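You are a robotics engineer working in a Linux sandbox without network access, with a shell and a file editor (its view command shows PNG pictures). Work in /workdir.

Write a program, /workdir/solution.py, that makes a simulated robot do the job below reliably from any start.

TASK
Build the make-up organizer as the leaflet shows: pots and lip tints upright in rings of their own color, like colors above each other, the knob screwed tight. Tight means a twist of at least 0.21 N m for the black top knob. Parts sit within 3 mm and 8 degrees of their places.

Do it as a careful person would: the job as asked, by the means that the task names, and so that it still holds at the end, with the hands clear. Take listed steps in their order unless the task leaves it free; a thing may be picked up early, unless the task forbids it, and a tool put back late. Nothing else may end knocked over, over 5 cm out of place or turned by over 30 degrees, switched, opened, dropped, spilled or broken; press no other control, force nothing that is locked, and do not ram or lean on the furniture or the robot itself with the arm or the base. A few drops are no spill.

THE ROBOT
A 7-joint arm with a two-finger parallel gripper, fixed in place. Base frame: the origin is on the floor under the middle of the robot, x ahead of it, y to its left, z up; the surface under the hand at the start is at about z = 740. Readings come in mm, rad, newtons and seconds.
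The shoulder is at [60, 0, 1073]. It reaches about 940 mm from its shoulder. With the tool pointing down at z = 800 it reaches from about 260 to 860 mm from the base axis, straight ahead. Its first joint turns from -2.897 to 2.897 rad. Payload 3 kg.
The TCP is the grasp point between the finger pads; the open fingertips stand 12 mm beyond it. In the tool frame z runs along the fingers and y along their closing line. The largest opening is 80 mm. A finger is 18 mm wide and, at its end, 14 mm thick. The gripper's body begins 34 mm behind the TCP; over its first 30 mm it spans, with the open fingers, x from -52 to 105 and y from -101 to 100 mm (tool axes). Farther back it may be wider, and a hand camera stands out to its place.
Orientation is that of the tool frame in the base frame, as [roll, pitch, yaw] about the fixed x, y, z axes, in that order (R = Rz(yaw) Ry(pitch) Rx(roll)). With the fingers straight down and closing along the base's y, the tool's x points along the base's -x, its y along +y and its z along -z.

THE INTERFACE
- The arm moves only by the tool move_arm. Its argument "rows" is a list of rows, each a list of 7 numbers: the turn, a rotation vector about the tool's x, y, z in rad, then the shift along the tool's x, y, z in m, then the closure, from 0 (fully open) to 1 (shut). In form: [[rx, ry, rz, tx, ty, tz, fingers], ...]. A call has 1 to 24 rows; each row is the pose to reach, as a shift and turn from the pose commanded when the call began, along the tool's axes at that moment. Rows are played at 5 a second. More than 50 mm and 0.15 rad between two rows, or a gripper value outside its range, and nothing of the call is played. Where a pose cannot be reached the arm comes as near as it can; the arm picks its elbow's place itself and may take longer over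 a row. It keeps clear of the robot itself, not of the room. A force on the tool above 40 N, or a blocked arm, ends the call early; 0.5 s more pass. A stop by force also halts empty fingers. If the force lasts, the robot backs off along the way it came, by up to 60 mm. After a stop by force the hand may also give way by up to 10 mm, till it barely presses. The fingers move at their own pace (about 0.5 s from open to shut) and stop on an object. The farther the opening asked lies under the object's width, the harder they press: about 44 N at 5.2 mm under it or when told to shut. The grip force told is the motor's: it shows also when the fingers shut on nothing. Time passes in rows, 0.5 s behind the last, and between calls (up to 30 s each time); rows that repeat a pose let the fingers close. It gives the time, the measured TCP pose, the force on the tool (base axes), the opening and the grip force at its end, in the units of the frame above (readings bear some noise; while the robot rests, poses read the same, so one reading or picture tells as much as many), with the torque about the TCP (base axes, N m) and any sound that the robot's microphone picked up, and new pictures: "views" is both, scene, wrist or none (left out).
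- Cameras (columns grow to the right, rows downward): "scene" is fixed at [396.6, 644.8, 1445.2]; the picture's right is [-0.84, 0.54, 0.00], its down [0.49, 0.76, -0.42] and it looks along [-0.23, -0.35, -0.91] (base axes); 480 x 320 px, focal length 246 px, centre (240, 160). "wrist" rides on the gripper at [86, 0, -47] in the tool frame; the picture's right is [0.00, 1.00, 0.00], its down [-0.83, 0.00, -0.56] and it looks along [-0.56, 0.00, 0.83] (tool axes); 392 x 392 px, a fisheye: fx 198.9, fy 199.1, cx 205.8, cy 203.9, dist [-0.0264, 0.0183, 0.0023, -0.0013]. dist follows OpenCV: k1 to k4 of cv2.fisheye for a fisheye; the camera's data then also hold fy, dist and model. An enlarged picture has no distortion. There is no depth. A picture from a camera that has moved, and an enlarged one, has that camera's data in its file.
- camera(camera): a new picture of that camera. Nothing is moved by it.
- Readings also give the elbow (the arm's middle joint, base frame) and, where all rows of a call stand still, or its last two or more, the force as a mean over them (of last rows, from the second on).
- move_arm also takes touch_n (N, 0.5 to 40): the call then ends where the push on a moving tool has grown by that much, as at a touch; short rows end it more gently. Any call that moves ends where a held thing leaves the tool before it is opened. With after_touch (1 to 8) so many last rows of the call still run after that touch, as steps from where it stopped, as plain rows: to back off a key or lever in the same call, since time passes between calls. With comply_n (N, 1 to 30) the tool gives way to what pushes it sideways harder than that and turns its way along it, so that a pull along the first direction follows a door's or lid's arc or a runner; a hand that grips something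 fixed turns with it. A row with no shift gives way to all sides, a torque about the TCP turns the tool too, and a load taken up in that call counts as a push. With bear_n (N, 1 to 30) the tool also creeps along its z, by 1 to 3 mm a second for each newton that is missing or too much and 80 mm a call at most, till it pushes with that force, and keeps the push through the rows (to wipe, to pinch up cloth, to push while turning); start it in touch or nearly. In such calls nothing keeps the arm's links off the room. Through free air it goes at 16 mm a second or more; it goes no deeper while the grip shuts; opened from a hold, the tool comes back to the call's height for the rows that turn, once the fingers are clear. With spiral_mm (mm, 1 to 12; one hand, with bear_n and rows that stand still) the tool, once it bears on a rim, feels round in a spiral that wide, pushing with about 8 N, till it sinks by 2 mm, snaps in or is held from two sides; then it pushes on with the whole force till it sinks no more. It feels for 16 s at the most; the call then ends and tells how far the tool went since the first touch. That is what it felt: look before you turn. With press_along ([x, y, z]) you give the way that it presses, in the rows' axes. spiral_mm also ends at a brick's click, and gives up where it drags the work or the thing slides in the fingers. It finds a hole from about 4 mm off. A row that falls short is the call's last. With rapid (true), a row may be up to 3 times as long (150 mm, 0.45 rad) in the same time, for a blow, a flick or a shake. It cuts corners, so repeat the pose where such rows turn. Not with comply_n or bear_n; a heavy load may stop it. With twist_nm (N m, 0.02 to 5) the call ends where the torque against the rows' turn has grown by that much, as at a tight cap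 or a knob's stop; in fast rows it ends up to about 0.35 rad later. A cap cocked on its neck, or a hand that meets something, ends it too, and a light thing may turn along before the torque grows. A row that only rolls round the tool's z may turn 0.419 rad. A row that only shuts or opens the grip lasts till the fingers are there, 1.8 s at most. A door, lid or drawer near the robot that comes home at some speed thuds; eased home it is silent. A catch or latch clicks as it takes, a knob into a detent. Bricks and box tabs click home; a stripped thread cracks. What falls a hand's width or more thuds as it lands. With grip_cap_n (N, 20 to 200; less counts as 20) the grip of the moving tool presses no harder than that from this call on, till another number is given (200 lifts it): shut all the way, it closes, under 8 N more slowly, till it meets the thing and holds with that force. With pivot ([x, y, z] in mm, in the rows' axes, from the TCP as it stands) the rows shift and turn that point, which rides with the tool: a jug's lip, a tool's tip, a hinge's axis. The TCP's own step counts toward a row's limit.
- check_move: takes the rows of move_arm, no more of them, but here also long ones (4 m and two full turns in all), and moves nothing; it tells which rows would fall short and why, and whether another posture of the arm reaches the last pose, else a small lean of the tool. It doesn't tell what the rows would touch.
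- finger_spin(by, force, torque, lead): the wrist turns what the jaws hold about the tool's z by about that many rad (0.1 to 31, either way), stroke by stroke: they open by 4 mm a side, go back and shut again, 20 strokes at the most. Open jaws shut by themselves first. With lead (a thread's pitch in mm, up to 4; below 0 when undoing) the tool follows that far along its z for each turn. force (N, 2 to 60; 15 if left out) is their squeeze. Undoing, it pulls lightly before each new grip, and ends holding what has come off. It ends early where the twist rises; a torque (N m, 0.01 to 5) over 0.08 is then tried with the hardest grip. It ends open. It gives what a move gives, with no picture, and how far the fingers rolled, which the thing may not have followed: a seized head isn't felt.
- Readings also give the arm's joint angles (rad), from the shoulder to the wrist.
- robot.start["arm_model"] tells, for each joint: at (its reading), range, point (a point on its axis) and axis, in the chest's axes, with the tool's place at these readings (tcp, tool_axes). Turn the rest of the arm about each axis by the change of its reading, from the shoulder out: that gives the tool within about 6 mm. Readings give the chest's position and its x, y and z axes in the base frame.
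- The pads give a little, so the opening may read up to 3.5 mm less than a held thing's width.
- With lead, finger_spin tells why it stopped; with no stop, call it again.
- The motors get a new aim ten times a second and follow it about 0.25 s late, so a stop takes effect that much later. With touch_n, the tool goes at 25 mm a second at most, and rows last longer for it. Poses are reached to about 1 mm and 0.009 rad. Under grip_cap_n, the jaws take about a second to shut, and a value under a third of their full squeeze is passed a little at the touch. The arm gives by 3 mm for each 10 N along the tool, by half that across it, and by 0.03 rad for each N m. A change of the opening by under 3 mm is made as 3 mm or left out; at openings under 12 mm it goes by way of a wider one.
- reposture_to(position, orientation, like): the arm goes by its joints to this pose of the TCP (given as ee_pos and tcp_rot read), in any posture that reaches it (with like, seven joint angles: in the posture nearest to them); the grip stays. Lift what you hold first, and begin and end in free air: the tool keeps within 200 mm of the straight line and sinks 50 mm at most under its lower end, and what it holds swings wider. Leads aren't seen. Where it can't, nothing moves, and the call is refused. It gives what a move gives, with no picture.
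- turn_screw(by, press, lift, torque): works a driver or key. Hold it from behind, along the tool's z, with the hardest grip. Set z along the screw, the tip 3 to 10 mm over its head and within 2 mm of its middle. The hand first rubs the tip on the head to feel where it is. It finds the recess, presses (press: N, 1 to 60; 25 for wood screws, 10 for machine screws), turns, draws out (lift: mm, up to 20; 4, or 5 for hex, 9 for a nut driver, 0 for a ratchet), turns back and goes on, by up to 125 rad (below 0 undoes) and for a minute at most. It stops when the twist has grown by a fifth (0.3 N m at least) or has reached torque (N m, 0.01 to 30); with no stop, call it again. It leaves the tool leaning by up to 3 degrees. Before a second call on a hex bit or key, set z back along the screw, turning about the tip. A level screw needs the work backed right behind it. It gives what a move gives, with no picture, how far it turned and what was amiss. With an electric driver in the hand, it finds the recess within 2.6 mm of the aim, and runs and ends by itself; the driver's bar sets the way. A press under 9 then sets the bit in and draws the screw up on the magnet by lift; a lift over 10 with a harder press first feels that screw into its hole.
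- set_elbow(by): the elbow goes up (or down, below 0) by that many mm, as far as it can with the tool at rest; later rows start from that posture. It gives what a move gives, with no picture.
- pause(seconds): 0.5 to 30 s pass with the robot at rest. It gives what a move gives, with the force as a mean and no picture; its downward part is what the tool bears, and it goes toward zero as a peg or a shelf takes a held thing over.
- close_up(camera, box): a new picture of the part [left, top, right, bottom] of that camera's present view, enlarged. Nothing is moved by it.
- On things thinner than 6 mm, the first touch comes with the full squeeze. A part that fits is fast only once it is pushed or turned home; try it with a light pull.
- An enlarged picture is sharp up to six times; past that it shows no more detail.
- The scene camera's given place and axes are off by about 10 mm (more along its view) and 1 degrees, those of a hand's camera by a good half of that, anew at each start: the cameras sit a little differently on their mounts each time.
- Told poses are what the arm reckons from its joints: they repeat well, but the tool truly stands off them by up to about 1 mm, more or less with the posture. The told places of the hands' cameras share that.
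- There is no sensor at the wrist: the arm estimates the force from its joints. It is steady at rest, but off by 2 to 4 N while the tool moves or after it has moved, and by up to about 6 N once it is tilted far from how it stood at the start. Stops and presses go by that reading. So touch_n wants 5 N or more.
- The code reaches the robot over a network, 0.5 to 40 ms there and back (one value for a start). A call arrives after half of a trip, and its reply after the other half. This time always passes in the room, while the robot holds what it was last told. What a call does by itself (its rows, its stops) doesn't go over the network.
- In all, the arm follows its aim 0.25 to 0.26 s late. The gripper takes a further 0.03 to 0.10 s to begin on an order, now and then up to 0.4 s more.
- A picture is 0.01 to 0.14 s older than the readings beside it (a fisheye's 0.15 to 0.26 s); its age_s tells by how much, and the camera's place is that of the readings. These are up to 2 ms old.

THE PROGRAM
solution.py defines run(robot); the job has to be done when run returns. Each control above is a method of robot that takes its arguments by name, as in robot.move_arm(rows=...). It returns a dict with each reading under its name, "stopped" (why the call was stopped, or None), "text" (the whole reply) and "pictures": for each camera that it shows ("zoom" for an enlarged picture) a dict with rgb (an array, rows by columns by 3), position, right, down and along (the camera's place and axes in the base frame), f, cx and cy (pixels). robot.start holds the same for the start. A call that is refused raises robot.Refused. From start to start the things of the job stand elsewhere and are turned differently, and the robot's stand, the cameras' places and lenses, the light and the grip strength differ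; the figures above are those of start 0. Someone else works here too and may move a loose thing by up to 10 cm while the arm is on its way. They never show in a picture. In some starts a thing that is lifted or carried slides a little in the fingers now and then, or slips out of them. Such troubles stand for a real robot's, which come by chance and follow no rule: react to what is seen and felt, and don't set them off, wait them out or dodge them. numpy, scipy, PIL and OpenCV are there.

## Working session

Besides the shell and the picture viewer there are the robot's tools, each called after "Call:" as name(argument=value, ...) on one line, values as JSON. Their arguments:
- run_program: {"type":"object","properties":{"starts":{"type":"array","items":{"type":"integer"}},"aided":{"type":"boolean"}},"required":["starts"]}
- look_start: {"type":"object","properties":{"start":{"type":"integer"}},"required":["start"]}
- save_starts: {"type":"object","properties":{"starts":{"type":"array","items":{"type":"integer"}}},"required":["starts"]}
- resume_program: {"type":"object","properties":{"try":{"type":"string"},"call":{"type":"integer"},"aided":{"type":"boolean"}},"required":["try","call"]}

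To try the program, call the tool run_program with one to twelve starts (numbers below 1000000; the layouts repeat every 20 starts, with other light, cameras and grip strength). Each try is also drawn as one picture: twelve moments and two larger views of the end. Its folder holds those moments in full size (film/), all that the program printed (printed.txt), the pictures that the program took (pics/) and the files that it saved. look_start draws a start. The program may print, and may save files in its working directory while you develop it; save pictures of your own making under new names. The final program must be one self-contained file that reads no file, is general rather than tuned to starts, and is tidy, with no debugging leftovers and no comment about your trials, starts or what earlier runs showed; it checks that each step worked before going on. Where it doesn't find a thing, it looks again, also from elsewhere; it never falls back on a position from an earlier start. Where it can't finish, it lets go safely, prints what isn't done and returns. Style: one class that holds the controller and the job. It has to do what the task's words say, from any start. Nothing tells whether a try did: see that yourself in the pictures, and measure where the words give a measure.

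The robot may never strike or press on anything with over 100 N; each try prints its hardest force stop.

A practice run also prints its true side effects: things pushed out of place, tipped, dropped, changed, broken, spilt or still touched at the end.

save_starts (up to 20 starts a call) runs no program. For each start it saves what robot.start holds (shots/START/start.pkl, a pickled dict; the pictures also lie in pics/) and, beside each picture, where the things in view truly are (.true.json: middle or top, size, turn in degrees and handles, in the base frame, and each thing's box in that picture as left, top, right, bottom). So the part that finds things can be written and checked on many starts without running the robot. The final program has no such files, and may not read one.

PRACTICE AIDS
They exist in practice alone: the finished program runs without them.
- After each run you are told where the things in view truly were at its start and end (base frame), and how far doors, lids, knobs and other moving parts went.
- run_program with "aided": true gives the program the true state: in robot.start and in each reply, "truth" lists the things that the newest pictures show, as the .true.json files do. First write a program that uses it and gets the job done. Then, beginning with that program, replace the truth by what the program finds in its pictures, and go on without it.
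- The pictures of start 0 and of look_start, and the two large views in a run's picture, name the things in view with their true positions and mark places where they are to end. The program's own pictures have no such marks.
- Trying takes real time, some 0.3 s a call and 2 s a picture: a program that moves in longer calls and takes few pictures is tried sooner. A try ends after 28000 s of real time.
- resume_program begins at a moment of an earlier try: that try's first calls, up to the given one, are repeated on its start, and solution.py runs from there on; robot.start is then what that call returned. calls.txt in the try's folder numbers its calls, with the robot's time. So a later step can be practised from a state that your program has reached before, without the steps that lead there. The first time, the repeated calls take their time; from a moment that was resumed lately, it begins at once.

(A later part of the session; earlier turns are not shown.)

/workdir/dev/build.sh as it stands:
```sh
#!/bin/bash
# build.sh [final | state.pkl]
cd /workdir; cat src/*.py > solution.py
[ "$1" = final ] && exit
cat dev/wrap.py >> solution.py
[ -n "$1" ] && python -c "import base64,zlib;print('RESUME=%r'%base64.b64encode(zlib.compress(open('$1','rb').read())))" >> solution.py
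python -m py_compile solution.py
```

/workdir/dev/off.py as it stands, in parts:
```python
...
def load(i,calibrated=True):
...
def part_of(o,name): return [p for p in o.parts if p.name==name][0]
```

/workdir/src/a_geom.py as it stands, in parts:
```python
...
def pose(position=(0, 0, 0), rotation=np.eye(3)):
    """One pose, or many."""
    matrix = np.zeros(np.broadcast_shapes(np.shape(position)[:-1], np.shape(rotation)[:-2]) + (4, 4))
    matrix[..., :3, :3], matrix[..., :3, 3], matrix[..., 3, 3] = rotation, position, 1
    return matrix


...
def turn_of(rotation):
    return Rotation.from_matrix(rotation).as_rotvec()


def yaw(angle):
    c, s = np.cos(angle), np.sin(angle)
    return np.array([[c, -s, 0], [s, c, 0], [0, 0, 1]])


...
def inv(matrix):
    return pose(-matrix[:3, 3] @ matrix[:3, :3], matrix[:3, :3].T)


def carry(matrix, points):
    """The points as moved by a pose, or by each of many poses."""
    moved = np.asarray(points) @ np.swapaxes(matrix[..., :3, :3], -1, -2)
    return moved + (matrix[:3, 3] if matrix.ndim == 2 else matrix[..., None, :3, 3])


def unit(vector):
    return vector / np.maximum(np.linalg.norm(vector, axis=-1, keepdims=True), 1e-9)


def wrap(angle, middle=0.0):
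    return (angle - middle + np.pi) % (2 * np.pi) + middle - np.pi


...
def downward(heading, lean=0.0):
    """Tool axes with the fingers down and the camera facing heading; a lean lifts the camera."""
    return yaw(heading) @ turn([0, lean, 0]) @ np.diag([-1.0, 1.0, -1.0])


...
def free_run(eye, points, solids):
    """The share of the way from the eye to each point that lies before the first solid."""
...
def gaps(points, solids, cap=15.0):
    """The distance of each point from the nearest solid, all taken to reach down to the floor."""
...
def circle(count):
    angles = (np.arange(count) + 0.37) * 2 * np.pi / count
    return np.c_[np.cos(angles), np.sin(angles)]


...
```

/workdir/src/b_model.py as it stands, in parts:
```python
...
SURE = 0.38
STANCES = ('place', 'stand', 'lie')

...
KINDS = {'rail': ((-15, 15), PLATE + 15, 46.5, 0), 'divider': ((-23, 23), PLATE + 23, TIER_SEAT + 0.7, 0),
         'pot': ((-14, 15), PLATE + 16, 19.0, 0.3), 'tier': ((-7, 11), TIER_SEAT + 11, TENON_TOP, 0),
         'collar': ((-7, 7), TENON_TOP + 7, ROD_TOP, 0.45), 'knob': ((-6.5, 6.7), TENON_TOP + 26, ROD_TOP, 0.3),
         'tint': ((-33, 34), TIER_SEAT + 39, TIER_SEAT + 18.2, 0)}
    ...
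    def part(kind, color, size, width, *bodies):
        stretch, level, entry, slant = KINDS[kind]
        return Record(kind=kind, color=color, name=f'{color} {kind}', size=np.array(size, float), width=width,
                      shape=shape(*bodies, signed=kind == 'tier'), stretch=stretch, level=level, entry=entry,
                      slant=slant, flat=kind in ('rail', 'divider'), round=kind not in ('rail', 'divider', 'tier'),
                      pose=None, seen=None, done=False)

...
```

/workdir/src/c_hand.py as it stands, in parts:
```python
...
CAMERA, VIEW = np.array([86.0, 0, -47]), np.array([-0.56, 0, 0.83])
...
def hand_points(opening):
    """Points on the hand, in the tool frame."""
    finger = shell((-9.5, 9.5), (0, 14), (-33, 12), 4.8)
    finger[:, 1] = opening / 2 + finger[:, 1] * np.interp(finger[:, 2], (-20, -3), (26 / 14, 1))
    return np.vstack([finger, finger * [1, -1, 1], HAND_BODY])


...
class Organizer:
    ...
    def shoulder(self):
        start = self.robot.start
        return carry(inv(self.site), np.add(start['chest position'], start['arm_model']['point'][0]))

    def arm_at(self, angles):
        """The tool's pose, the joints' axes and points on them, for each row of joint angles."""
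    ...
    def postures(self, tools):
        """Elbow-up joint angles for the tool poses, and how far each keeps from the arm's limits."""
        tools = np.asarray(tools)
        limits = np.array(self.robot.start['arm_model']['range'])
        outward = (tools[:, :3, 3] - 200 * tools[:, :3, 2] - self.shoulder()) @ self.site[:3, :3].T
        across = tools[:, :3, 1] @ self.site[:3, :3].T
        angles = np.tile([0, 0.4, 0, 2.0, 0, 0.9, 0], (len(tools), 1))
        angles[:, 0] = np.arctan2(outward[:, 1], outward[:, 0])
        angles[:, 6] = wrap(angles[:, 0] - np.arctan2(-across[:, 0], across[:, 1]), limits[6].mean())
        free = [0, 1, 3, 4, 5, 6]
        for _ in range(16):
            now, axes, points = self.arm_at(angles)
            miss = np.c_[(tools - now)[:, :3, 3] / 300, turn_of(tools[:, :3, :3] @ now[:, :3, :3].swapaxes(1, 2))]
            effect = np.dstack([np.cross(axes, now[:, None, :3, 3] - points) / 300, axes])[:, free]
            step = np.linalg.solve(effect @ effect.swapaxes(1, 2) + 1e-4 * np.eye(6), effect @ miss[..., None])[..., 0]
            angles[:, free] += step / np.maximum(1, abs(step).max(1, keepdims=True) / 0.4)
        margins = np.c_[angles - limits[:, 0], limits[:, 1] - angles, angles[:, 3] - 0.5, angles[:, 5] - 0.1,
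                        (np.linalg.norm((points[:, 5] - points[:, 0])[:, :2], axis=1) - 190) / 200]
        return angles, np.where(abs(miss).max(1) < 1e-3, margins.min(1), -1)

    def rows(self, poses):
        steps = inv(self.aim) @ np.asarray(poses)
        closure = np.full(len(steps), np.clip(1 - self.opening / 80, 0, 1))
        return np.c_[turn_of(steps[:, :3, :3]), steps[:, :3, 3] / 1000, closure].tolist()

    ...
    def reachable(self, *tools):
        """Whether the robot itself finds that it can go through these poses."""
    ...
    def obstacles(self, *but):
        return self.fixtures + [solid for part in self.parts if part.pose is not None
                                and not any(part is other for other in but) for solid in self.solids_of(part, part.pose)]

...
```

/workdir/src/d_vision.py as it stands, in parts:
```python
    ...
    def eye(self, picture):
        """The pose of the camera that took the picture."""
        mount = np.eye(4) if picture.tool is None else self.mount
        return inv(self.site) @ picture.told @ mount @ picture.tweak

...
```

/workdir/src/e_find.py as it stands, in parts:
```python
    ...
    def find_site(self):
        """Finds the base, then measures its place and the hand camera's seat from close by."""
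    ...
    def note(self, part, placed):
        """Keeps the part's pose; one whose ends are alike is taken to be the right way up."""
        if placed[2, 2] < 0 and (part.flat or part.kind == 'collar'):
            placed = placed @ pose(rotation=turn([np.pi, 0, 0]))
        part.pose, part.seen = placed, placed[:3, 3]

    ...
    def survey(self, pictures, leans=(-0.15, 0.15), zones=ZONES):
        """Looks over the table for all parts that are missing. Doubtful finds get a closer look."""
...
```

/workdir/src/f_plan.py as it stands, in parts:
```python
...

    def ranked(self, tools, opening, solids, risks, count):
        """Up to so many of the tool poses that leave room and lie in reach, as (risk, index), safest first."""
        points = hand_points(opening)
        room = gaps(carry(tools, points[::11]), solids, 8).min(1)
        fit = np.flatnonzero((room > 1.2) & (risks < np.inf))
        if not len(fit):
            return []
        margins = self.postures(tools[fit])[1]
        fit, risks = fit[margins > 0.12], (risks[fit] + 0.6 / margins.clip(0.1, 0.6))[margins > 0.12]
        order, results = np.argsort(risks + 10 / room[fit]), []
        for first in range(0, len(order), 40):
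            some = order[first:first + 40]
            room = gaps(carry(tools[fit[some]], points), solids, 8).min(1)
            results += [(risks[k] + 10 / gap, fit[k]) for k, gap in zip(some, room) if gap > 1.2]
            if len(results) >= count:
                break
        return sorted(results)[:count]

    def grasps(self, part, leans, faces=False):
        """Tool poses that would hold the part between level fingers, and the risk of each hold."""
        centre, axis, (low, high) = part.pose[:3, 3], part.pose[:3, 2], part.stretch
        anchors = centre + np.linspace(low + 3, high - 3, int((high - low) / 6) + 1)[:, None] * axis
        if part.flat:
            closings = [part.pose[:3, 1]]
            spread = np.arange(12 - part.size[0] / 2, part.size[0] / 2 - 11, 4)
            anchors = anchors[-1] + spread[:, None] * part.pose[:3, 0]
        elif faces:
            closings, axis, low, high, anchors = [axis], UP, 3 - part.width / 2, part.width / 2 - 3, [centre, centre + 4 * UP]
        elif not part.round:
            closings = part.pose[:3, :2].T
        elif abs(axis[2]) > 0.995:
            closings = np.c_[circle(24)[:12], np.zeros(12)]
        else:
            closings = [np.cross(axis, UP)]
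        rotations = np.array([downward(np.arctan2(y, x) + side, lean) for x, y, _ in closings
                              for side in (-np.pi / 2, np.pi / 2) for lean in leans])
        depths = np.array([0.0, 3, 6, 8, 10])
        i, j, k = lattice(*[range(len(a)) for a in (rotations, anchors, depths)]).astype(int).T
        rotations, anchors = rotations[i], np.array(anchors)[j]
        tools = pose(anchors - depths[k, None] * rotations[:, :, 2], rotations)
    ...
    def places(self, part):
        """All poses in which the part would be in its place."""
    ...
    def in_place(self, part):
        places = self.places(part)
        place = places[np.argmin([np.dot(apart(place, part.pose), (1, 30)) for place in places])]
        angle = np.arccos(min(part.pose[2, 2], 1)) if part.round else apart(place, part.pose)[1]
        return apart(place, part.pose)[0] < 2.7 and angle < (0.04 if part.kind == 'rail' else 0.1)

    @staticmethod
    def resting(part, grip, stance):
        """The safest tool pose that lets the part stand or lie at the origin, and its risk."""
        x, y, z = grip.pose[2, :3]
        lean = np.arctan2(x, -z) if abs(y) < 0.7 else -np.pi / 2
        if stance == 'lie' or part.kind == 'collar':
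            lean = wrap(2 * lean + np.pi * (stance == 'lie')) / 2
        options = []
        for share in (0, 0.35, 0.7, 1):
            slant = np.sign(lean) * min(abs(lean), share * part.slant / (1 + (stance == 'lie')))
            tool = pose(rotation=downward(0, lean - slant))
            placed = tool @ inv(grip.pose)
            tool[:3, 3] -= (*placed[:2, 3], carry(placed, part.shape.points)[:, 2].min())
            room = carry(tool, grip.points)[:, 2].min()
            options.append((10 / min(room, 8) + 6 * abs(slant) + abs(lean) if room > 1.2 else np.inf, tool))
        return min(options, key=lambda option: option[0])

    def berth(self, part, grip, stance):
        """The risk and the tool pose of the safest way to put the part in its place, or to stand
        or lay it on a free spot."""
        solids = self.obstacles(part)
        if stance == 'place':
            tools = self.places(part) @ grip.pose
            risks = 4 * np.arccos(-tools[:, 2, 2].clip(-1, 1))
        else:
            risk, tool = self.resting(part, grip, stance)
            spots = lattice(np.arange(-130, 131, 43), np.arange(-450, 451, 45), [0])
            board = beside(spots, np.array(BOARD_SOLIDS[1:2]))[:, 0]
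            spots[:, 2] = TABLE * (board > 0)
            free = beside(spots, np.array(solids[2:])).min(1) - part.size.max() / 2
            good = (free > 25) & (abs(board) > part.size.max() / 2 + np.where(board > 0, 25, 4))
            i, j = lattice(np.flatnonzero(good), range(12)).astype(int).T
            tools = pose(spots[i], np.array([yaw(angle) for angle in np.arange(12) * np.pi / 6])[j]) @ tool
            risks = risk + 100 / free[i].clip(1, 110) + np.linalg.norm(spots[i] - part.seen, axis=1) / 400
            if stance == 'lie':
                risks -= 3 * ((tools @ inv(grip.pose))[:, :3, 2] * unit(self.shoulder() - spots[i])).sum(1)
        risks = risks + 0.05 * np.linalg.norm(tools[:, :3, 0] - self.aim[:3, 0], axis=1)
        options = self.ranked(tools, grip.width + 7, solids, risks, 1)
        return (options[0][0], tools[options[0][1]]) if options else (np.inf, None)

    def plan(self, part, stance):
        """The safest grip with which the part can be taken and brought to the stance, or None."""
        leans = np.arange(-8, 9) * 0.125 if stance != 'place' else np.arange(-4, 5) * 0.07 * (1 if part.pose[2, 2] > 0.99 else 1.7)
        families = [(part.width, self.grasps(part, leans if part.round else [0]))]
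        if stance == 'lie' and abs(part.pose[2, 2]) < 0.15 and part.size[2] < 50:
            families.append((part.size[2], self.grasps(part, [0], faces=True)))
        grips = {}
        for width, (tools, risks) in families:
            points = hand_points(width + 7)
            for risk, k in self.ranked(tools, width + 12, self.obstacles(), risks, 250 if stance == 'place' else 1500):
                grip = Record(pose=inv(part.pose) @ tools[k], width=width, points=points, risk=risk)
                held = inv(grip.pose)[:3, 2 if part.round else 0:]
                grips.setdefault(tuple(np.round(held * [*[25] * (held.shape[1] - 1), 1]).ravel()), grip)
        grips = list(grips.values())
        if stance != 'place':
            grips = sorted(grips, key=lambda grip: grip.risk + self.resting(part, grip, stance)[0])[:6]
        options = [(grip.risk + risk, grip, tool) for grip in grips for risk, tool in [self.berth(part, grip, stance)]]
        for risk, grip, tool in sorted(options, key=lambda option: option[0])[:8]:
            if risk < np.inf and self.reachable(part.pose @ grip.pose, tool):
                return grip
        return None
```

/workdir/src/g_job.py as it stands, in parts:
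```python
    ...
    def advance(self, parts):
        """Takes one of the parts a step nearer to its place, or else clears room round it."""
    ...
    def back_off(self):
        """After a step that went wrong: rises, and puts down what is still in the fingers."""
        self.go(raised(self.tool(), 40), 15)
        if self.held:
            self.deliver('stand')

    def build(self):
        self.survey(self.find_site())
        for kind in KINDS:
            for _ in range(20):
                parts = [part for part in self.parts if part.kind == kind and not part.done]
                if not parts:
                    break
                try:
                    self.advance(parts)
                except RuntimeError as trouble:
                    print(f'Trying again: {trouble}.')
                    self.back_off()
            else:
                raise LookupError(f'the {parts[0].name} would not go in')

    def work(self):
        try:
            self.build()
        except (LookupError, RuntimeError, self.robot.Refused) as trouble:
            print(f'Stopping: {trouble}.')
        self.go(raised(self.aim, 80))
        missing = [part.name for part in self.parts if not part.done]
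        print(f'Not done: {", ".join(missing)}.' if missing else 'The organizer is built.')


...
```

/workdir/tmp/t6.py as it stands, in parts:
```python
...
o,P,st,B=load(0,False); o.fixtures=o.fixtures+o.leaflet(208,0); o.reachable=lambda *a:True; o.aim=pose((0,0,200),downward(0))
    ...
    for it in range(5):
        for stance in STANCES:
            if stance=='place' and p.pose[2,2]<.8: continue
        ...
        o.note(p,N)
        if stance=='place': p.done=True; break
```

```bash
cd /workdir && cat > tmp/t7.py <<'E'
exec(open('/workdir/tmp/t6.py').read().split("for p in o.parts:")[0])
for p in o.parts[:8]: o.note(p,o.places(p)[0]); p.done=True
p=part_of(o,'purple pot'); S=o.obstacles(p)
for op in (44,47):
  for tz in (43,46,49,52):
    L=np.arange(-4,5)*.07; H=np.arange(48)*np.pi/24
    T=np.array([pose((-42.4,42.4,30),downward(h,l))@pose((0,0,30-tz)) for l in L for h in H]); r=gaps(carry(T,hand_points(op)),S).min(1).reshape(len(L),-1)
    print(op,tz,r.max(1),np.degrees(H[r.argmax(1)]))
p=part_of(o,'pink tint'); part_of(o,'red tint').pose=None; part_of(o,'purple tint').pose=None
T=np.array([pose((-235,-96,5),downward(h,l)) for h,l in ((0,0),(0,-.2),(0,-.4),(np.pi,0),(np.pi,.3),(np.pi,.6))]); print(o.postures(T))
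E
python tmp/t7.py
```

```text
44 43 [ 1.63  2.24  2.86  0.37  0.57  0.2  -0.06 -0.1  -0.1 ] [315. 315. 315. 135. 135. 135. 135. 135. 135.]
44 46 [ 1.09  2.12  3.01  1.64  0.57  0.34 -0.1   0.04  1.09] [315.  315.  315.  315.  135.  135.  135.  127.5 135. ]
44 49 [1.36 2.02 2.76 3.67 1.9  2.94 1.17 2.02 1.36] [315. 315. 315. 315. 135. 135. 135. 135. 135.]
44 52 [1.65 2.24 2.86 3.53 3.02 2.97 2.8  2.24 1.65] [315. 315. 315. 315. 135. 135. 135. 135. 135.]
47 43 [ 0.59  1.18  1.8  -0.07  0.57  0.2  -0.06 -0.1  -0.1 ] [315. 315. 315. 315. 135. 135. 135. 135. 135.]
47 46 [ 0.19  1.35  1.95  1.64  0.57  0.34 -0.1   0.04  0.19] [315. 315. 315. 315. 135. 135. 135. 135. 135.]
47 49 [0.3  0.96 1.73 2.61 1.9  2.61 1.17 0.96 0.3 ] [315. 315. 315. 315. 135. 135. 135. 135. 135.]
47 52 [0.59 1.18 1.8  2.47 3.02 2.47 1.8  1.18 0.59] [315. 315. 315. 315. 135. 135. 135. 135. 135.]
(array([[ 0.62,  0.3 ,  0.  ,  2.87,  0.  , -0.03, -0.17],
       [ 0.57,  0.38,  0.  ,  2.94, -0.12, -0.38, -0.11],
       [ 0.53,  0.54,  0.  ,  2.97, -0.14, -0.76, -0.13],
       [ 0.62,  0.3 ,  0.  ,  2.87,  0.  , -0.03, -3.31],
       [ 0.55,  0.45,  0.  ,  2.96, -0.13, -0.57, -3.26],
       [ 0.51,  0.74,  0.  ,  2.95, -0.17, -1.14, -3.3 ]]), array([-0.13, -0.48, -0.86, -0.13, -0.67, -1.24]))
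```

```bash
cd /workdir && python - <<'E'
s=open('src/c_hand.py').read()
a=s.index("        free = [0, 1, 3, 4, 5, 6]"); b=s.index("    def rows(self")
s=s[:a]+'''        ease = np.array([1, 1, 0.3, 1, 0.6, 1, 1])
        for _ in range(16):
            now, axes, points = self.arm_at(angles)
            miss = np.c_[(tools - now)[:, :3, 3] / 300, turn_of(tools[:, :3, :3] @ now[:, :3, :3].swapaxes(1, 2))]
            effect = np.dstack([np.cross(axes, now[:, None, :3, 3] - points) / 300, axes]) * ease[:, None]
            step = ease * (effect @ np.linalg.solve(effect.swapaxes(1, 2) @ effect + 1e-4 * np.eye(6), miss[..., None]))[..., 0]
            angles += step / np.maximum(1, abs(step).max(1, keepdims=True) / 0.4)
        margins = np.c_[angles - limits[:, 0], limits[:, 1] - angles + [0, 0, 0, 0.1, 0, 0, 0], angles[:, 3] - 0.5,
                        1 - abs(angles[:, 2]), 2 - abs(angles[:, 4])]
        return angles, np.where(abs(miss).max(1) < 1e-3, margins.min(1), -1)

'''+s[b:]
open('src/c_hand.py','w').write(s)
E
cat > tmp/t8.py <<'E'
exec(open('/workdir/dev/off.py').read())
for i in range(20):
    o,P,st,B=load(i,False); sh=o.shoulder()
    d=sorted((round(np.linalg.norm((carry(inv(o.site),t['centre'])-sh)[:2])),t['name'],t['tilt']) for t in st['truth'])
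    print(i,sh.round(),d[0],d[1],d[-1][:2])
o,P,st,B=load(3,False); sh=o.shoulder()
for r in (240,270,300,350,400):
    T=np.array([pose((sh[0]+r,40,5),downward(h,l)) for h,l in ((0,-.2),(0,0),(0,.3),(0,.6),(np.pi/2,.5))]); a,m=o.postures(T); print(r,m,a[[1,4]].ravel())
E
python tmp/t8.py
```

```text
0 [-562.  -42.  321.] (352, 'pink lip tint', 90) (397, 'red lip tint', 0) (693, 'long side rail')
1 [-512.  -92.  321.] (335, 'pink lip tint', 0) (352, 'pink blush pot', 0) (676, 'brass collar')
2 [-562.  -92.  321.] (380, 'pink blush pot', 0) (392, 'pink lip tint', 0) (715, 'long side rail')
3 [-462.    8.  321.] (284, 'pink lip tint', 90) (333, 'red lip tint', 0) (636, 'brass collar')
4 [-594.  100.  321.] (494, 'pink blush pot', 0) (507, 'white divider', 0) (752, 'brass collar')
5 [-562.  -42.  321.] (386, 'pink blush pot', 0) (428, 'pink lip tint', 0) (739, 'brass collar')
6 [-512.  -92.  321.] (332, 'pink lip tint', 0) (386, 'orange blush pot', 25) (679, 'brass collar')
7 [-662. -142.  321.] (475, 'orange blush pot', 89) (480, 'red lip tint', 0) (840, 'brass collar')
8 [-562. -142.  321.] (392, 'pink lip tint', 0) (392, 'red lip tint', 0) (740, 'long side rail')
9 [-562.  -42.  321.] (402, 'pink lip tint', 0) (410, 'red lip tint', 0) (718, 'brass collar')
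10 [-662.  -42.  321.] (492, 'purple blush pot', 0) (499, 'pink lip tint', 0) (850, 'brass collar')
11 [-512.    8.  321.] (347, 'red lip tint', 0) (361, 'pink blush pot', 0) (688, 'brass collar')
12 [-612.   58.  321.] (430, 'pink blush pot', 0) (450, 'pink lip tint', 0) (780, 'brass collar')
13 [-612. -142.  321.] (445, 'red lip tint', 0) (464, 'pink lip tint', 0) (793, 'brass collar')
14 [-612.  -42.  321.] (433, 'pink lip tint', 0) (492, 'red lip tint', 0) (773, 'brass collar')
15 [-562.  -92.  321.] (400, 'pink lip tint', 0) (454, 'pink blush pot', 0) (715, 'long side rail')
16 [-562.  -92.  321.] (438, 'pink lip tint', 0) (447, 'pink blush pot', 0) (715, 'long side rail')
17 [-662.  -42.  321.] (482, 'pink blush pot', 0) (489, 'purple blush pot', 0) (812, 'brass collar')
18 [-562.  -92.  321.] (397, 'red blush pot', 89) (449, 'pink blush pot', 0) (717, 'brass collar')
19 [-562.  -92.  321.] (368, 'pink lip tint', 90) (386, 'pink blush pot', 0) (715, 'long side rail')
240 [-0.07  0.03  0.18  0.37  0.24] [ 0.92  0.26 -0.    3.11  0.   -0.23  0.13  1.13  0.23 -0.12  2.9  -1.28  0.48 -0.06]
270 [0.03 0.1  0.26 0.46 0.31] [ 0.9   0.27 -0.    3.03  0.   -0.16  0.12  1.13  0.25 -0.13  2.83 -1.23  0.49 -0.14]
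300 [0.11 0.18 0.35 0.56 0.37] [ 0.89  0.28 -0.    2.95 -0.   -0.09  0.11  1.12  0.28 -0.13  2.76 -1.17  0.49 -0.22]
350 [0.24 0.32 0.5  0.72 0.49] [ 0.88  0.32 -0.    2.81 -0.    0.01  0.09  1.12  0.34 -0.14  2.64 -1.07  0.51 -0.35]
400 [0.35 0.47 0.66 0.89 0.62] [ 0.87  0.37 -0.    2.67 -0.    0.1   0.08  1.11  0.4  -0.15  2.52 -0.97  0.53 -0.47]
```

```bash
cd /workdir && python - <<'E'
s=open('src/f_plan.py').read()
s=s.replace("""        if stance == 'lie' or part.kind == 'collar':
            lean = wrap(2 * lean + np.pi * (stance == 'lie')) / 2
""","""        if stance == 'lie' or part.kind == 'collar':
            lean = wrap(2 * lean + np.pi * (stance == 'lie')) / 2
        elif stance == 'upend':
            lean = wrap(lean + np.pi)
""")
s=s.replace("""        lean = np.arctan2(x, -z) if abs(y) < 0.7 else -np.pi / 2
""","""        lean = np.arctan2(x, -z) if abs(y) < 0.7 else np.pi / 2
""")
s=s.replace("""            tools = self.places(part) @ grip.pose
            risks = 4 * np.arccos(-tools[:, 2, 2].clip(-1, 1))
""","""            places = self.places(part)
            tools = places @ pose(rotation=yaw(part.round * np.arctan2(*grip.pose[:2, 1]))) @ grip.pose
            eyes = carry(tools, [CAMERA])[:, 0]
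            hidden = [free_run(eye, [(*place[:2, 3], part.entry + 3)] * np.ones((1, 1)), solids)[0] < 1
                      for eye, place in zip(eyes, places)]
            risks = 4 * np.arccos(-tools[:, 2, 2].clip(-1, 1)) + 2 * np.array(hidden)
""".replace("[(*place[:2, 3], part.entry + 3)] * np.ones((1, 1))","np.array([(*place[:2, 3], part.level)])"))
s=s.replace("""                risks -= 3 * ((tools @ inv(grip.pose))[:, :3, 2] * unit(self.shoulder() - spots[i])).sum(1)
""","""                home = (self.shoulder() - spots[i]) * (1, 1, 0)
                risks += abs(np.linalg.norm(home, axis=1) - 560) / 80 - 3 * (tools[:, :3, :3] @ grip.pose[2, :3] * unit(home)).sum(1)
""")
s=s.replace("self.grasps(part, leans if part.round else [0])","self.grasps(part, leans)").replace("self.grasps(part, [0], faces=True)","self.grasps(part, leans, faces=True)")
s=s.replace("""        leans = np.arange(-8, 9) * 0.125 if stance != 'place' else np.arange(-4, 5) * 0.07 * (1 if part.pose[2, 2] > 0.99 else 1.7)
""","""        leans = np.arange(-8, 9) * 0.125
        if stance == 'place':
            leans = np.array([-0.42, -0.28, -0.14, -0.07, 0, 0.07, 0.14, 0.28, 0.42])
""")
s=s.replace("closings = np.c_[circle(24)[:12], np.zeros(12)]","closings = [yaw(angle)[0] for angle in np.arange(12) * np.pi / 12]")
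s=s.replace("""        if part.flat:
            risks += (""","""        risks += 1.5 * rotations[:, 2, 0] ** 2
        if part.flat:
            risks += (""")
open('src/f_plan.py','w').write(s)
s=open('src/b_model.py').read()
s=s.replace("STANCES = ('place', 'stand', 'lie')","STANCES = ('place', 'stand', 'lie', 'upend')")
open('src/b_model.py','w').write(s)
s=open('tmp/t6.py').read()
s=s.replace("for p in o.parts:\n","for p,SS in [(p,STANCES[1:]) for p in o.parts if p.pose[2,2]<.8]+[(p,STANCES) for p in o.parts]:\n").replace("for stance in STANCES:","for stance in SS:").replace("        if stance=='place': p.done","        if stance=='stand' and len(SS)==3: break\n        if stance=='place': p.done")
open('tmp/t6.py','w').write(s)
E
python tmp/t6.py
```

```text
red pot stand 7.4 8.0 w40 [-11.63   0.     8.97] lean -0.25 head -0 -> lean 1.02 head -0 [-130.   -360.      8.65] [-0.3   0.    0.96] 0.5
brass collar stand none 0.0
brass collar lie 5.9 3.9 w14.0 [0. 0. 8.] lean 0.00 head -0 -> lean 0.00 head -30 [-130.    360.     -1.02] [-0.5  -0.87  0.  ] 0.9
brass collar stand 6.8 10.9 w22 [-3.88  0.    8.99] lean -0.25 head 60 -> lean 0.87 head -30 [-130.    405.     -0.93] [-0.38  0.22  0.9 ] 0.7
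black knob stand none 0.6
black knob lie none 0.6
black knob upend 8.9 5.4 w30 [ 0.  -0.   9.9] lean 0.00 head -0 -> lean 0.00 head -0 [  85. -450.    0.] [ 0. -0. -1.] 1.3
black knob stand none 1.1
black knob lie 8.3 5.9 w30 [-2.69 -0.    8.24] lean 0.88 head 90 -> lean -0.55 head 120 [-130.   -450.      3.78] [-0.49  0.86 -0.15] 1.6
black knob stand 7.2 7.8 w30 [-3.25 -0.    7.77] lean -0.50 head -60 -> lean 0.86 head 60 [  -1.   -450.      2.17] [-0.1  -0.18  0.98] 0.8
pink tint stand 7.2 8.4 w19 [-25.45   0.     8.  ] lean 0.00 head -0 -> lean 1.57 head 150 [ 42. 405.  23.] [0. 0. 1.] 0.6
walnut rail place 6.6 2.2 w5 [-44.   0.  15.] lean 0.00 head -0 -> lean 0.00 head -0 [ 0.  81.3 29. ] [0. 0. 1.] 2.9
walnut rail place 6.6 2.2 w5 [-44.   0.  15.] lean 0.00 head -0 -> lean 0.00 head -0 [ -0.  -81.3  29. ] [0. 0. 1.] 2.6
walnut rail place 6.6 2.3 w5 [-44.   0.  15.] lean 0.00 head -0 -> lean 0.00 head 90 [81.3  0.  29. ] [0. 0. 1.] 2.6
walnut rail place 6.6 2.3 w5 [-44.   0.  15.] lean 0.00 head -0 -> lean 0.00 head 90 [-81.3   0.   29. ] [0. 0. 1.] 2.1
white divider place 5.3 2.8 w5 [-14.54   0.    22.25] lean -0.14 head 180 -> lean -0.14 head -0 [-42.7   0.   37. ] [0. 0. 1.] 5.2
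white divider place 5.3 2.9 w5 [-14.54   0.    22.25] lean -0.14 head 180 -> lean -0.14 head 90 [ -0.  -42.7  37. ] [0. 0. 1.] 4.7
white divider place 5.3 3.0 w5 [-14.54   0.    22.25] lean -0.14 head 180 -> lean -0.14 head 180 [42.7 -0.  37. ] [-0. -0.  1.] 4.7
white divider place 4.9 4.3 w5 [ 1.5  0.  20. ] lean 0.00 head -0 -> lean 0.00 head 90 [ 0.  42.7 37. ] [0. 0. 1.] 3.7
red pot place none 0.7
red pot stand 4.8 4.7 w40 [ 0.06 -0.    6.5 ] lean -0.12 head -90 -> lean -0.12 head -0 [-130. -360.    4.] [0. 0. 1.] 1.9
red pot place none 0.7
red pot stand 4.8 4.7 w40 [ 0.06 -0.    6.5 ] lean -0.12 head -90 -> lean -0.12 head -0 [-130. -360.    4.] [0. 0. 1.] 1.9
red pot place none 0.7
red pot stand 4.8 4.7 w40 [ 0.06 -0.    6.5 ] lean -0.12 head -90 -> lean -0.12 head -0 [-130. -360.    4.] [0. 0. 1.] 1.9
red pot place none 0.8
red pot stand 4.8 4.7 w40 [ 0.06 -0.    6.5 ] lean -0.12 head -90 -> lean -0.12 head -0 [-130. -360.    4.] [0. 0. 1.] 2.0
red pot place none 0.8
red pot stand 4.8 4.7 w40 [ 0.06 -0.    6.5 ] lean -0.12 head -90 -> lean -0.12 head -0 [-130. -360.    4.] [0. 0. 1.] 2.0
purple pot place none 0.9
purple pot stand 4.8 5.7 w40 [0.   0.   4.75] lean 0.00 head 150 -> lean 0.00 head -0 [ -44. -225.   16.] [0. 0. 1.] 2.0
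purple pot place none 0.9
purple pot stand 4.8 5.6 w40 [0.   0.   4.75] lean 0.00 head 150 -> lean 0.00 head -0 [ -44. -225.   16.] [0. 0. 1.] 2.3
purple pot place none 0.9
purple pot stand 4.8 5.6 w40 [0.   0.   4.75] lean 0.00 head 150 -> lean 0.00 head -0 [ -44. -225.   16.] [0. 0. 1.] 2.3
purple pot place none 0.9
purple pot stand 4.8 5.6 w40 [0.   0.   4.75] lean 0.00 head 150 -> lean 0.00 head -0 [ -44. -225.   16.] [0. 0. 1.] 2.3
purple pot place none 0.9
purple pot stand 4.8 5.6 w40 [0.   0.   4.75] lean 0.00 head 150 -> lean 0.00 head -0 [ -44. -225.   16.] [0. 0. 1.] 2.0
pink pot place 4.9 6.7 w40 [ 1.67  0.   11.88] lean -0.14 head 150 -> lean -0.14 head 135 [ 42.4 -42.4  30. ] [0. 0. 1.] 1.2
orange pot place none 0.8
orange pot stand 4.8 5.0 w40 [0.06 0.   6.5 ] lean -0.12 head -90 -> lean -0.12 head -0 [  85. -360.    4.] [0. 0. 1.] 1.7
orange pot place none 0.8
orange pot stand 4.8 4.8 w40 [ 0.06 -0.    6.5 ] lean -0.12 head -90 -> lean -0.12 head -0 [  85. -360.    4.] [0. 0. 1.] 2.1
orange pot place none 0.8
orange pot stand 4.8 4.8 w40 [ 0.06 -0.    6.5 ] lean -0.12 head -90 -> lean -0.12 head -0 [  85. -360.    4.] [0. 0. 1.] 2.1
orange pot place none 0.9
orange pot stand 4.8 4.8 w40 [ 0.06 -0.    6.5 ] lean -0.12 head -90 -> lean -0.12 head -0 [  85. -360.    4.] [0. 0. 1.] 2.0
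orange pot place none 0.8
orange pot stand 4.8 4.8 w40 [ 0.06 -0.    6.5 ] lean -0.12 head -90 -> lean -0.12 head -0 [  85. -360.    4.] [0. 0. 1.] 2.1
tier place 5.5 4.7 w33.4 [ 0.  0. 11.] lean 0.00 head 29 -> lean 0.00 head -0 [ 0.  0. 77.] [0. 0. 1.] 1.8
brass collar place 7.0 5.0 w22 [ 0.  0. 10.] lean 0.00 head 90 -> lean 0.00 head -0 [ 0.  0. 95.] [0. 0. 1.] 0.5
black knob place 5.9 2.2 w30 [0.  0.  6.5] lean 0.00 head -90 -> lean 0.00 head -0 [  0.   0. 114.] [0. 0. 1.] 0.7
red tint place 5.0 2.8 w19 [-0.46 -0.   11.24] lean 0.14 head -15 -> lean 0.14 head 15 [-32. -32. 105.] [-0. -0.  1.] 2.7
purple tint place 5.0 3.4 w19 [-2.44  0.   18.47] lean 0.28 head -0 -> lean 0.28 head -15 [-32.  32. 105.] [0. 0. 1.] 3.0
pink tint place 4.8 2.5 w19 [ 1.39 -0.   27.86] lean -0.07 head 75 -> lean -0.07 head -0 [ 32. -32. 105.] [-0. -0.  1.] 1.9
orange tint place 4.8 2.5 w19 [ 1.39 -0.   27.86] lean -0.07 head -165 -> lean -0.07 head 0 [ 32.  32. 105.] [-0.  0.  1.] 2.6
```

```bash
cd /workdir && python - <<'E'
s=open('src/f_plan.py').read()
a=s.index("    def ranked("); b=s.index("    def grasps(")
s=s[:a]+'''    def ranked(self, tools, opening, solids, risks):
        """Yields the tool poses that leave room and lie in reach, each after its risk, the safer ones first."""
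        points = hand_points(opening)
        room = gaps(carry(tools, points[::11]), solids, 8).min(1)
        tools, risks, room = [values[(room > 1.2) & (risks < np.inf)] for values in (tools, risks, room)]
        if len(tools):
            margins = self.postures(tools)[1]
            risks = risks + 0.6 / margins.clip(0.1, 0.6)
            order = [k for k in np.argsort(risks + 10 / room) if margins[k] > 0.12]
            for some in (order[first:first + 40] for first in range(0, len(order), 40)):
                room = gaps(carry(tools[some], points), solids, 8).min(1)
                for risk, k in sorted((risks[k] + 10 / gap, k) for k, gap in zip(some, room) if gap > 1.2):
                    yield risk, tools[k]

'''+s[b:]
a=s.index("        options = self.ranked(tools, grip.width + 7"); b=s.index("    def plan(")
s=s[:a]+"        return next(self.ranked(tools, grip.width + 7, solids, risks), (np.inf, None))\n\n"+s[b:]
a=s.index("        grips = {}")
s=s[:a]+'''        grips = {}
        for width, (tools, risks) in families:
            points = hand_points(width + 7)
            for risk, tool in self.ranked(tools, width + 12, self.obstacles(), risks):
                held = (inv(tool) @ part.pose)[:3] * (25, 25, 25, 0.5)
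                grips.setdefault(tuple(np.round(held[:, 2 * part.round:]).ravel()),
                                 Record(pose=inv(part.pose) @ tool, width=width, points=points, risk=risk))
        least = [(grip.risk + 2.5 + (0 if stance == 'place' else self.resting(part, grip, stance)[0] + 1.5), grip)
                 for grip in grips.values()]
        best, limit = None, np.inf
        for bound, grip in sorted(least, key=lambda entry: entry[0])[:300 if stance == 'place' else 25]:
            if bound >= limit:
                break
            risk, tool = self.berth(part, grip, stance)
            if grip.risk + risk < limit and self.reachable(part.pose @ grip.pose, tool):
                best, limit = grip, grip.risk + risk - 0.3
        return best
'''
s=s.replace("part.size[0] / 2 - 11, 4)","part.size[0] / 2 - 11, 7.5)")
open('src/f_plan.py','w').write(s)
s=open('src/g_job.py').read()
s=s.replace("""        self.survey(self.find_site())
""","""        self.survey(self.find_site())
""")
open('src/g_job.py','w').write(s)
E
python tmp/t6.py | tail -20
```

```text
pink tint stand 7.2 8.4 w19 [-25.45   0.     8.  ] lean 0.00 head -0 -> lean 1.57 head 150 [ 42. 405.  23.] [0. 0. 1.] 0.5
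walnut rail place 6.5 2.7 w5 [-41.   0.  15.] lean 0.00 head 180 -> lean 0.00 head -0 [ 0.  81.3 29. ] [0. 0. 1.] 0.7
walnut rail place 6.5 2.7 w5 [-41.   0.  15.] lean 0.00 head 180 -> lean 0.00 head 90 [-81.3   0.   29. ] [0. 0. 1.] 0.7
walnut rail place 6.6 2.7 w5 [-41.5   0.   15. ] lean 0.00 head -0 -> lean 0.00 head -0 [ -0.  -81.3  29. ] [0. 0. 1.] 0.5
walnut rail place 6.6 2.7 w5 [-41.5   0.   15. ] lean 0.00 head -0 -> lean 0.00 head 90 [81.3  0.  29. ] [0. 0. 1.] 0.5
white divider place 5.3 3.2 w5 [-12.06   0.    21.9 ] lean -0.14 head 180 -> lean -0.14 head -0 [-42.7   0.   37. ] [0. 0. 1.] 1.9
white divider place 5.3 3.3 w5 [-12.06   0.    21.9 ] lean -0.14 head 180 -> lean -0.14 head 90 [ -0.  -42.7  37. ] [0. 0. 1.] 2.5
white divider place 5.3 3.4 w5 [-12.06   0.    21.9 ] lean -0.14 head 180 -> lean -0.14 head 180 [42.7 -0.  37. ] [-0. -0.  1.] 2.7
white divider place 4.9 4.5 w5 [ 0.  0. 20.] lean 0.00 head -0 -> lean 0.00 head 90 [ 0.  42.7 37. ] [0. 0. 1.] 3.6
red pot place 4.9 6.6 w40 [ 1.67  0.   11.88] lean -0.14 head -90 -> lean -0.14 head 45 [-42.4 -42.4  30. ] [ 0. -0.  1.] 3.3
purple pot place 4.9 6.6 w40 [ 1.67  0.   11.88] lean -0.14 head 30 -> lean -0.14 head -45 [-42.4  42.4  30. ] [ 0. -0.  1.] 3.3
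pink pot place 4.9 6.7 w40 [ 1.67  0.   11.88] lean -0.14 head 150 -> lean -0.14 head 135 [ 42.4 -42.4  30. ] [0. 0. 1.] 2.8
orange pot place 5.9 7.7 w40 [-4.89  0.   13.96] lean 0.42 head -90 -> lean 0.42 head 45 [42.4 42.4 30. ] [0. 0. 1.] 3.1
tier place 5.5 4.7 w33.4 [ 0.  0. 11.] lean 0.00 head 119 -> lean 0.00 head 90 [ 0.  0. 77.] [0. 0. 1.] 1.1
brass collar place 7.0 5.0 w22 [ 0.  0. 10.] lean 0.00 head 90 -> lean 0.00 head -0 [ 0.  0. 95.] [0. 0. 1.] 0.7
black knob place 5.9 2.2 w30 [0.  0.  6.1] lean 0.00 head -105 -> lean 0.00 head 0 [  0.   0. 114.] [0. 0. 1.] 0.7
red tint place 5.0 2.8 w19 [-0.46 -0.   11.24] lean 0.14 head -15 -> lean 0.14 head 15 [-32. -32. 105.] [-0. -0.  1.] 3.9
purple tint place 5.1 2.8 w19 [ 0.46 -0.   11.24] lean -0.14 head -180 -> lean -0.14 head -15 [-32.  32. 105.] [0. 0. 1.] 4.1
pink tint place 4.8 2.5 w19 [-0.23  0.   11.26] lean 0.07 head 30 -> lean 0.07 head -15 [ 32. -32. 105.] [-0. -0.  1.] 2.4
orange tint place 4.8 2.5 w19 [-1.    0.   14.33] lean 0.07 head 60 -> lean 0.07 head 15 [ 32.  32. 105.] [0. 0. 1.] 3.1
```

```bash
cd /workdir && python - <<'E'
s=open('src/f_plan.py').read()
s=s.replace("""            leans = np.array([-0.42, -0.28, -0.14, -0.07, 0, 0.07, 0.14, 0.28, 0.42])
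""","""            leans = [0] if part.kind == 'knob' else [-0.42, -0.28, -0.14, -0.07, 0, 0.07, 0.14, 0.28, 0.42]
""")
s=s.replace("""            risks = 4 * np.arccos(-tools[:, 2, 2].clip(-1, 1)) + 2 * np.array(hidden)
""","""            leans = np.arccos(-tools[:, 2, 2].clip(-1, 1))
            risks = 4 * leans + 2 * np.array(hidden)
            if part.kind == 'knob' and (leans[0] > 0.06 or np.linalg.norm(grip.pose[:2, 3]) > 3):
                return np.inf, None
""")
open('src/f_plan.py','w').write(s)
s=open('src/g_job.py').read()
a=s.index("    def build(self):"); b=s.index("    def work(self):")
s=s[:a]+'''    def pursue(self, open_task):
        """Works on the parts of which the test is true, until there are none."""
        for _ in range(24):
            parts = list(filter(open_task, self.parts))
            if not parts:
                return
            try:
                self.advance(parts)
            except RuntimeError as trouble:
                print(f'Trying again: {trouble}.')
                self.back_off()
        raise LookupError(f'the {parts[0].name} would not go in')

    def build(self):
        self.survey(self.find_site())
        self.pursue(lambda part: part.kind in ('collar', 'knob') and part.pose is not None and part.pose[2, 2] <= 0.8)
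        for kind in KINDS:
            self.pursue(lambda part: part.kind == kind and not part.done)

'''+s[b:]
open('src/g_job.py','w').write(s)
E
dev/build.sh
```

```text
(no output)
```

Call:
run_program(starts=[0], aided=true)

```text
start 0: the program ran to its end; ended at 1416 s after 1388 calls; force stops 0; side effects: mo lip orange is still touched; picture: runs/016_start0/film.png
truly, at the start (base frame, mm): long side rail middle [297.0, 651.0, 767.0], turned 45.0 degrees; white divider middle [187.0, 541.0, 775.0], turned 45.0 degrees; long side rail middle [322.0, 626.0, 767.0], turned 45.0 degrees; white divider middle [212.0, 516.0, 775.0], turned 45.0 degrees; long side rail middle [346.0, 601.0, 767.0], turned 45.0 degrees; white divider middle [237.0, 491.0, 775.0], turned 45.0 degrees; long side rail middle [371.0, 576.0, 767.0], turned 45.0 degrees; white divider middle [262.0, 467.0, 775.0], turned 45.0 degrees; red blush pot middle [557.0, 105.0, 756.0], turned 75.0 degrees; pink blush pot middle [447.0, 242.0, 768.0], turned -45.0 degrees; orange blush pot middle [646.0, 209.0, 756.0], turned -149.0 degrees; purple blush pot middle [535.0, 278.0, 768.0], turned 11.0 degrees; round upper tier middle [620.0, 352.0, 763.0], turned 45.0 degrees; brass collar middle [518.0, 518.0, 759.0], turned -127.0 degrees; red lip tint middle [404.0, 199.0, 775.0], turned 6.0 degrees; pink lip tint middle [345.0, 207.0, 749.0], turned -45.0 degrees
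truly, at the end (base frame, mm): long side rail middle [297.0, 651.0, 767.0], turned 45.0 degrees; white divider middle [187.0, 541.0, 775.0], turned 45.0 degrees; long side rail middle [322.0, 626.0, 767.0], turned 45.0 degrees; white divider middle [212.0, 516.0, 775.0], turned 45.0 degrees; long side rail middle [374.0, 488.0, 797.0], turned 45.0 degrees; white divider middle [237.0, 491.0, 775.0], turned 45.0 degrees; long side rail middle [346.0, 548.0, 766.0], turned 49.0 degrees; white divider middle [262.0, 466.0, 775.0], turned 45.0 degrees; red blush pot middle [557.0, 105.0, 756.0], turned 75.0 degrees; pink blush pot middle [447.0, 242.0, 768.0], turned -45.0 degrees; orange blush pot middle [646.0, 209.0, 756.0], turned -149.0 degrees; purple blush pot middle [535.0, 278.0, 768.0], turned 11.0 degrees; round upper tier middle [620.0, 351.0, 763.0], turned 45.0 degrees; brass collar middle [518.0, 518.0, 759.0], turned -127.0 degrees; red lip tint middle [404.0, 199.0, 775.0], turned 6.0 degrees; pink lip tint middle [654.0, 15.0, 749.0], turned -106.0 degrees
Trying again: the walnut rail slipped out of the fingers.
Trying again: the walnut rail is not where it was.
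Trying again: a move was cut short: out of reach.
Stopping: a move was cut short: out of reach.
Not done: walnut rail, walnut rail, walnut rail, walnut rail, white divider, white divider, white divider, white divider, red pot, purple pot, pink pot, orange pot, tier, brass collar, black knob, red tint, purple tint, pink tint, orange tint.
calls 1388 sim 1416s wall 2124s in calls 1640s; missed 6 slid 1 fail 1
```

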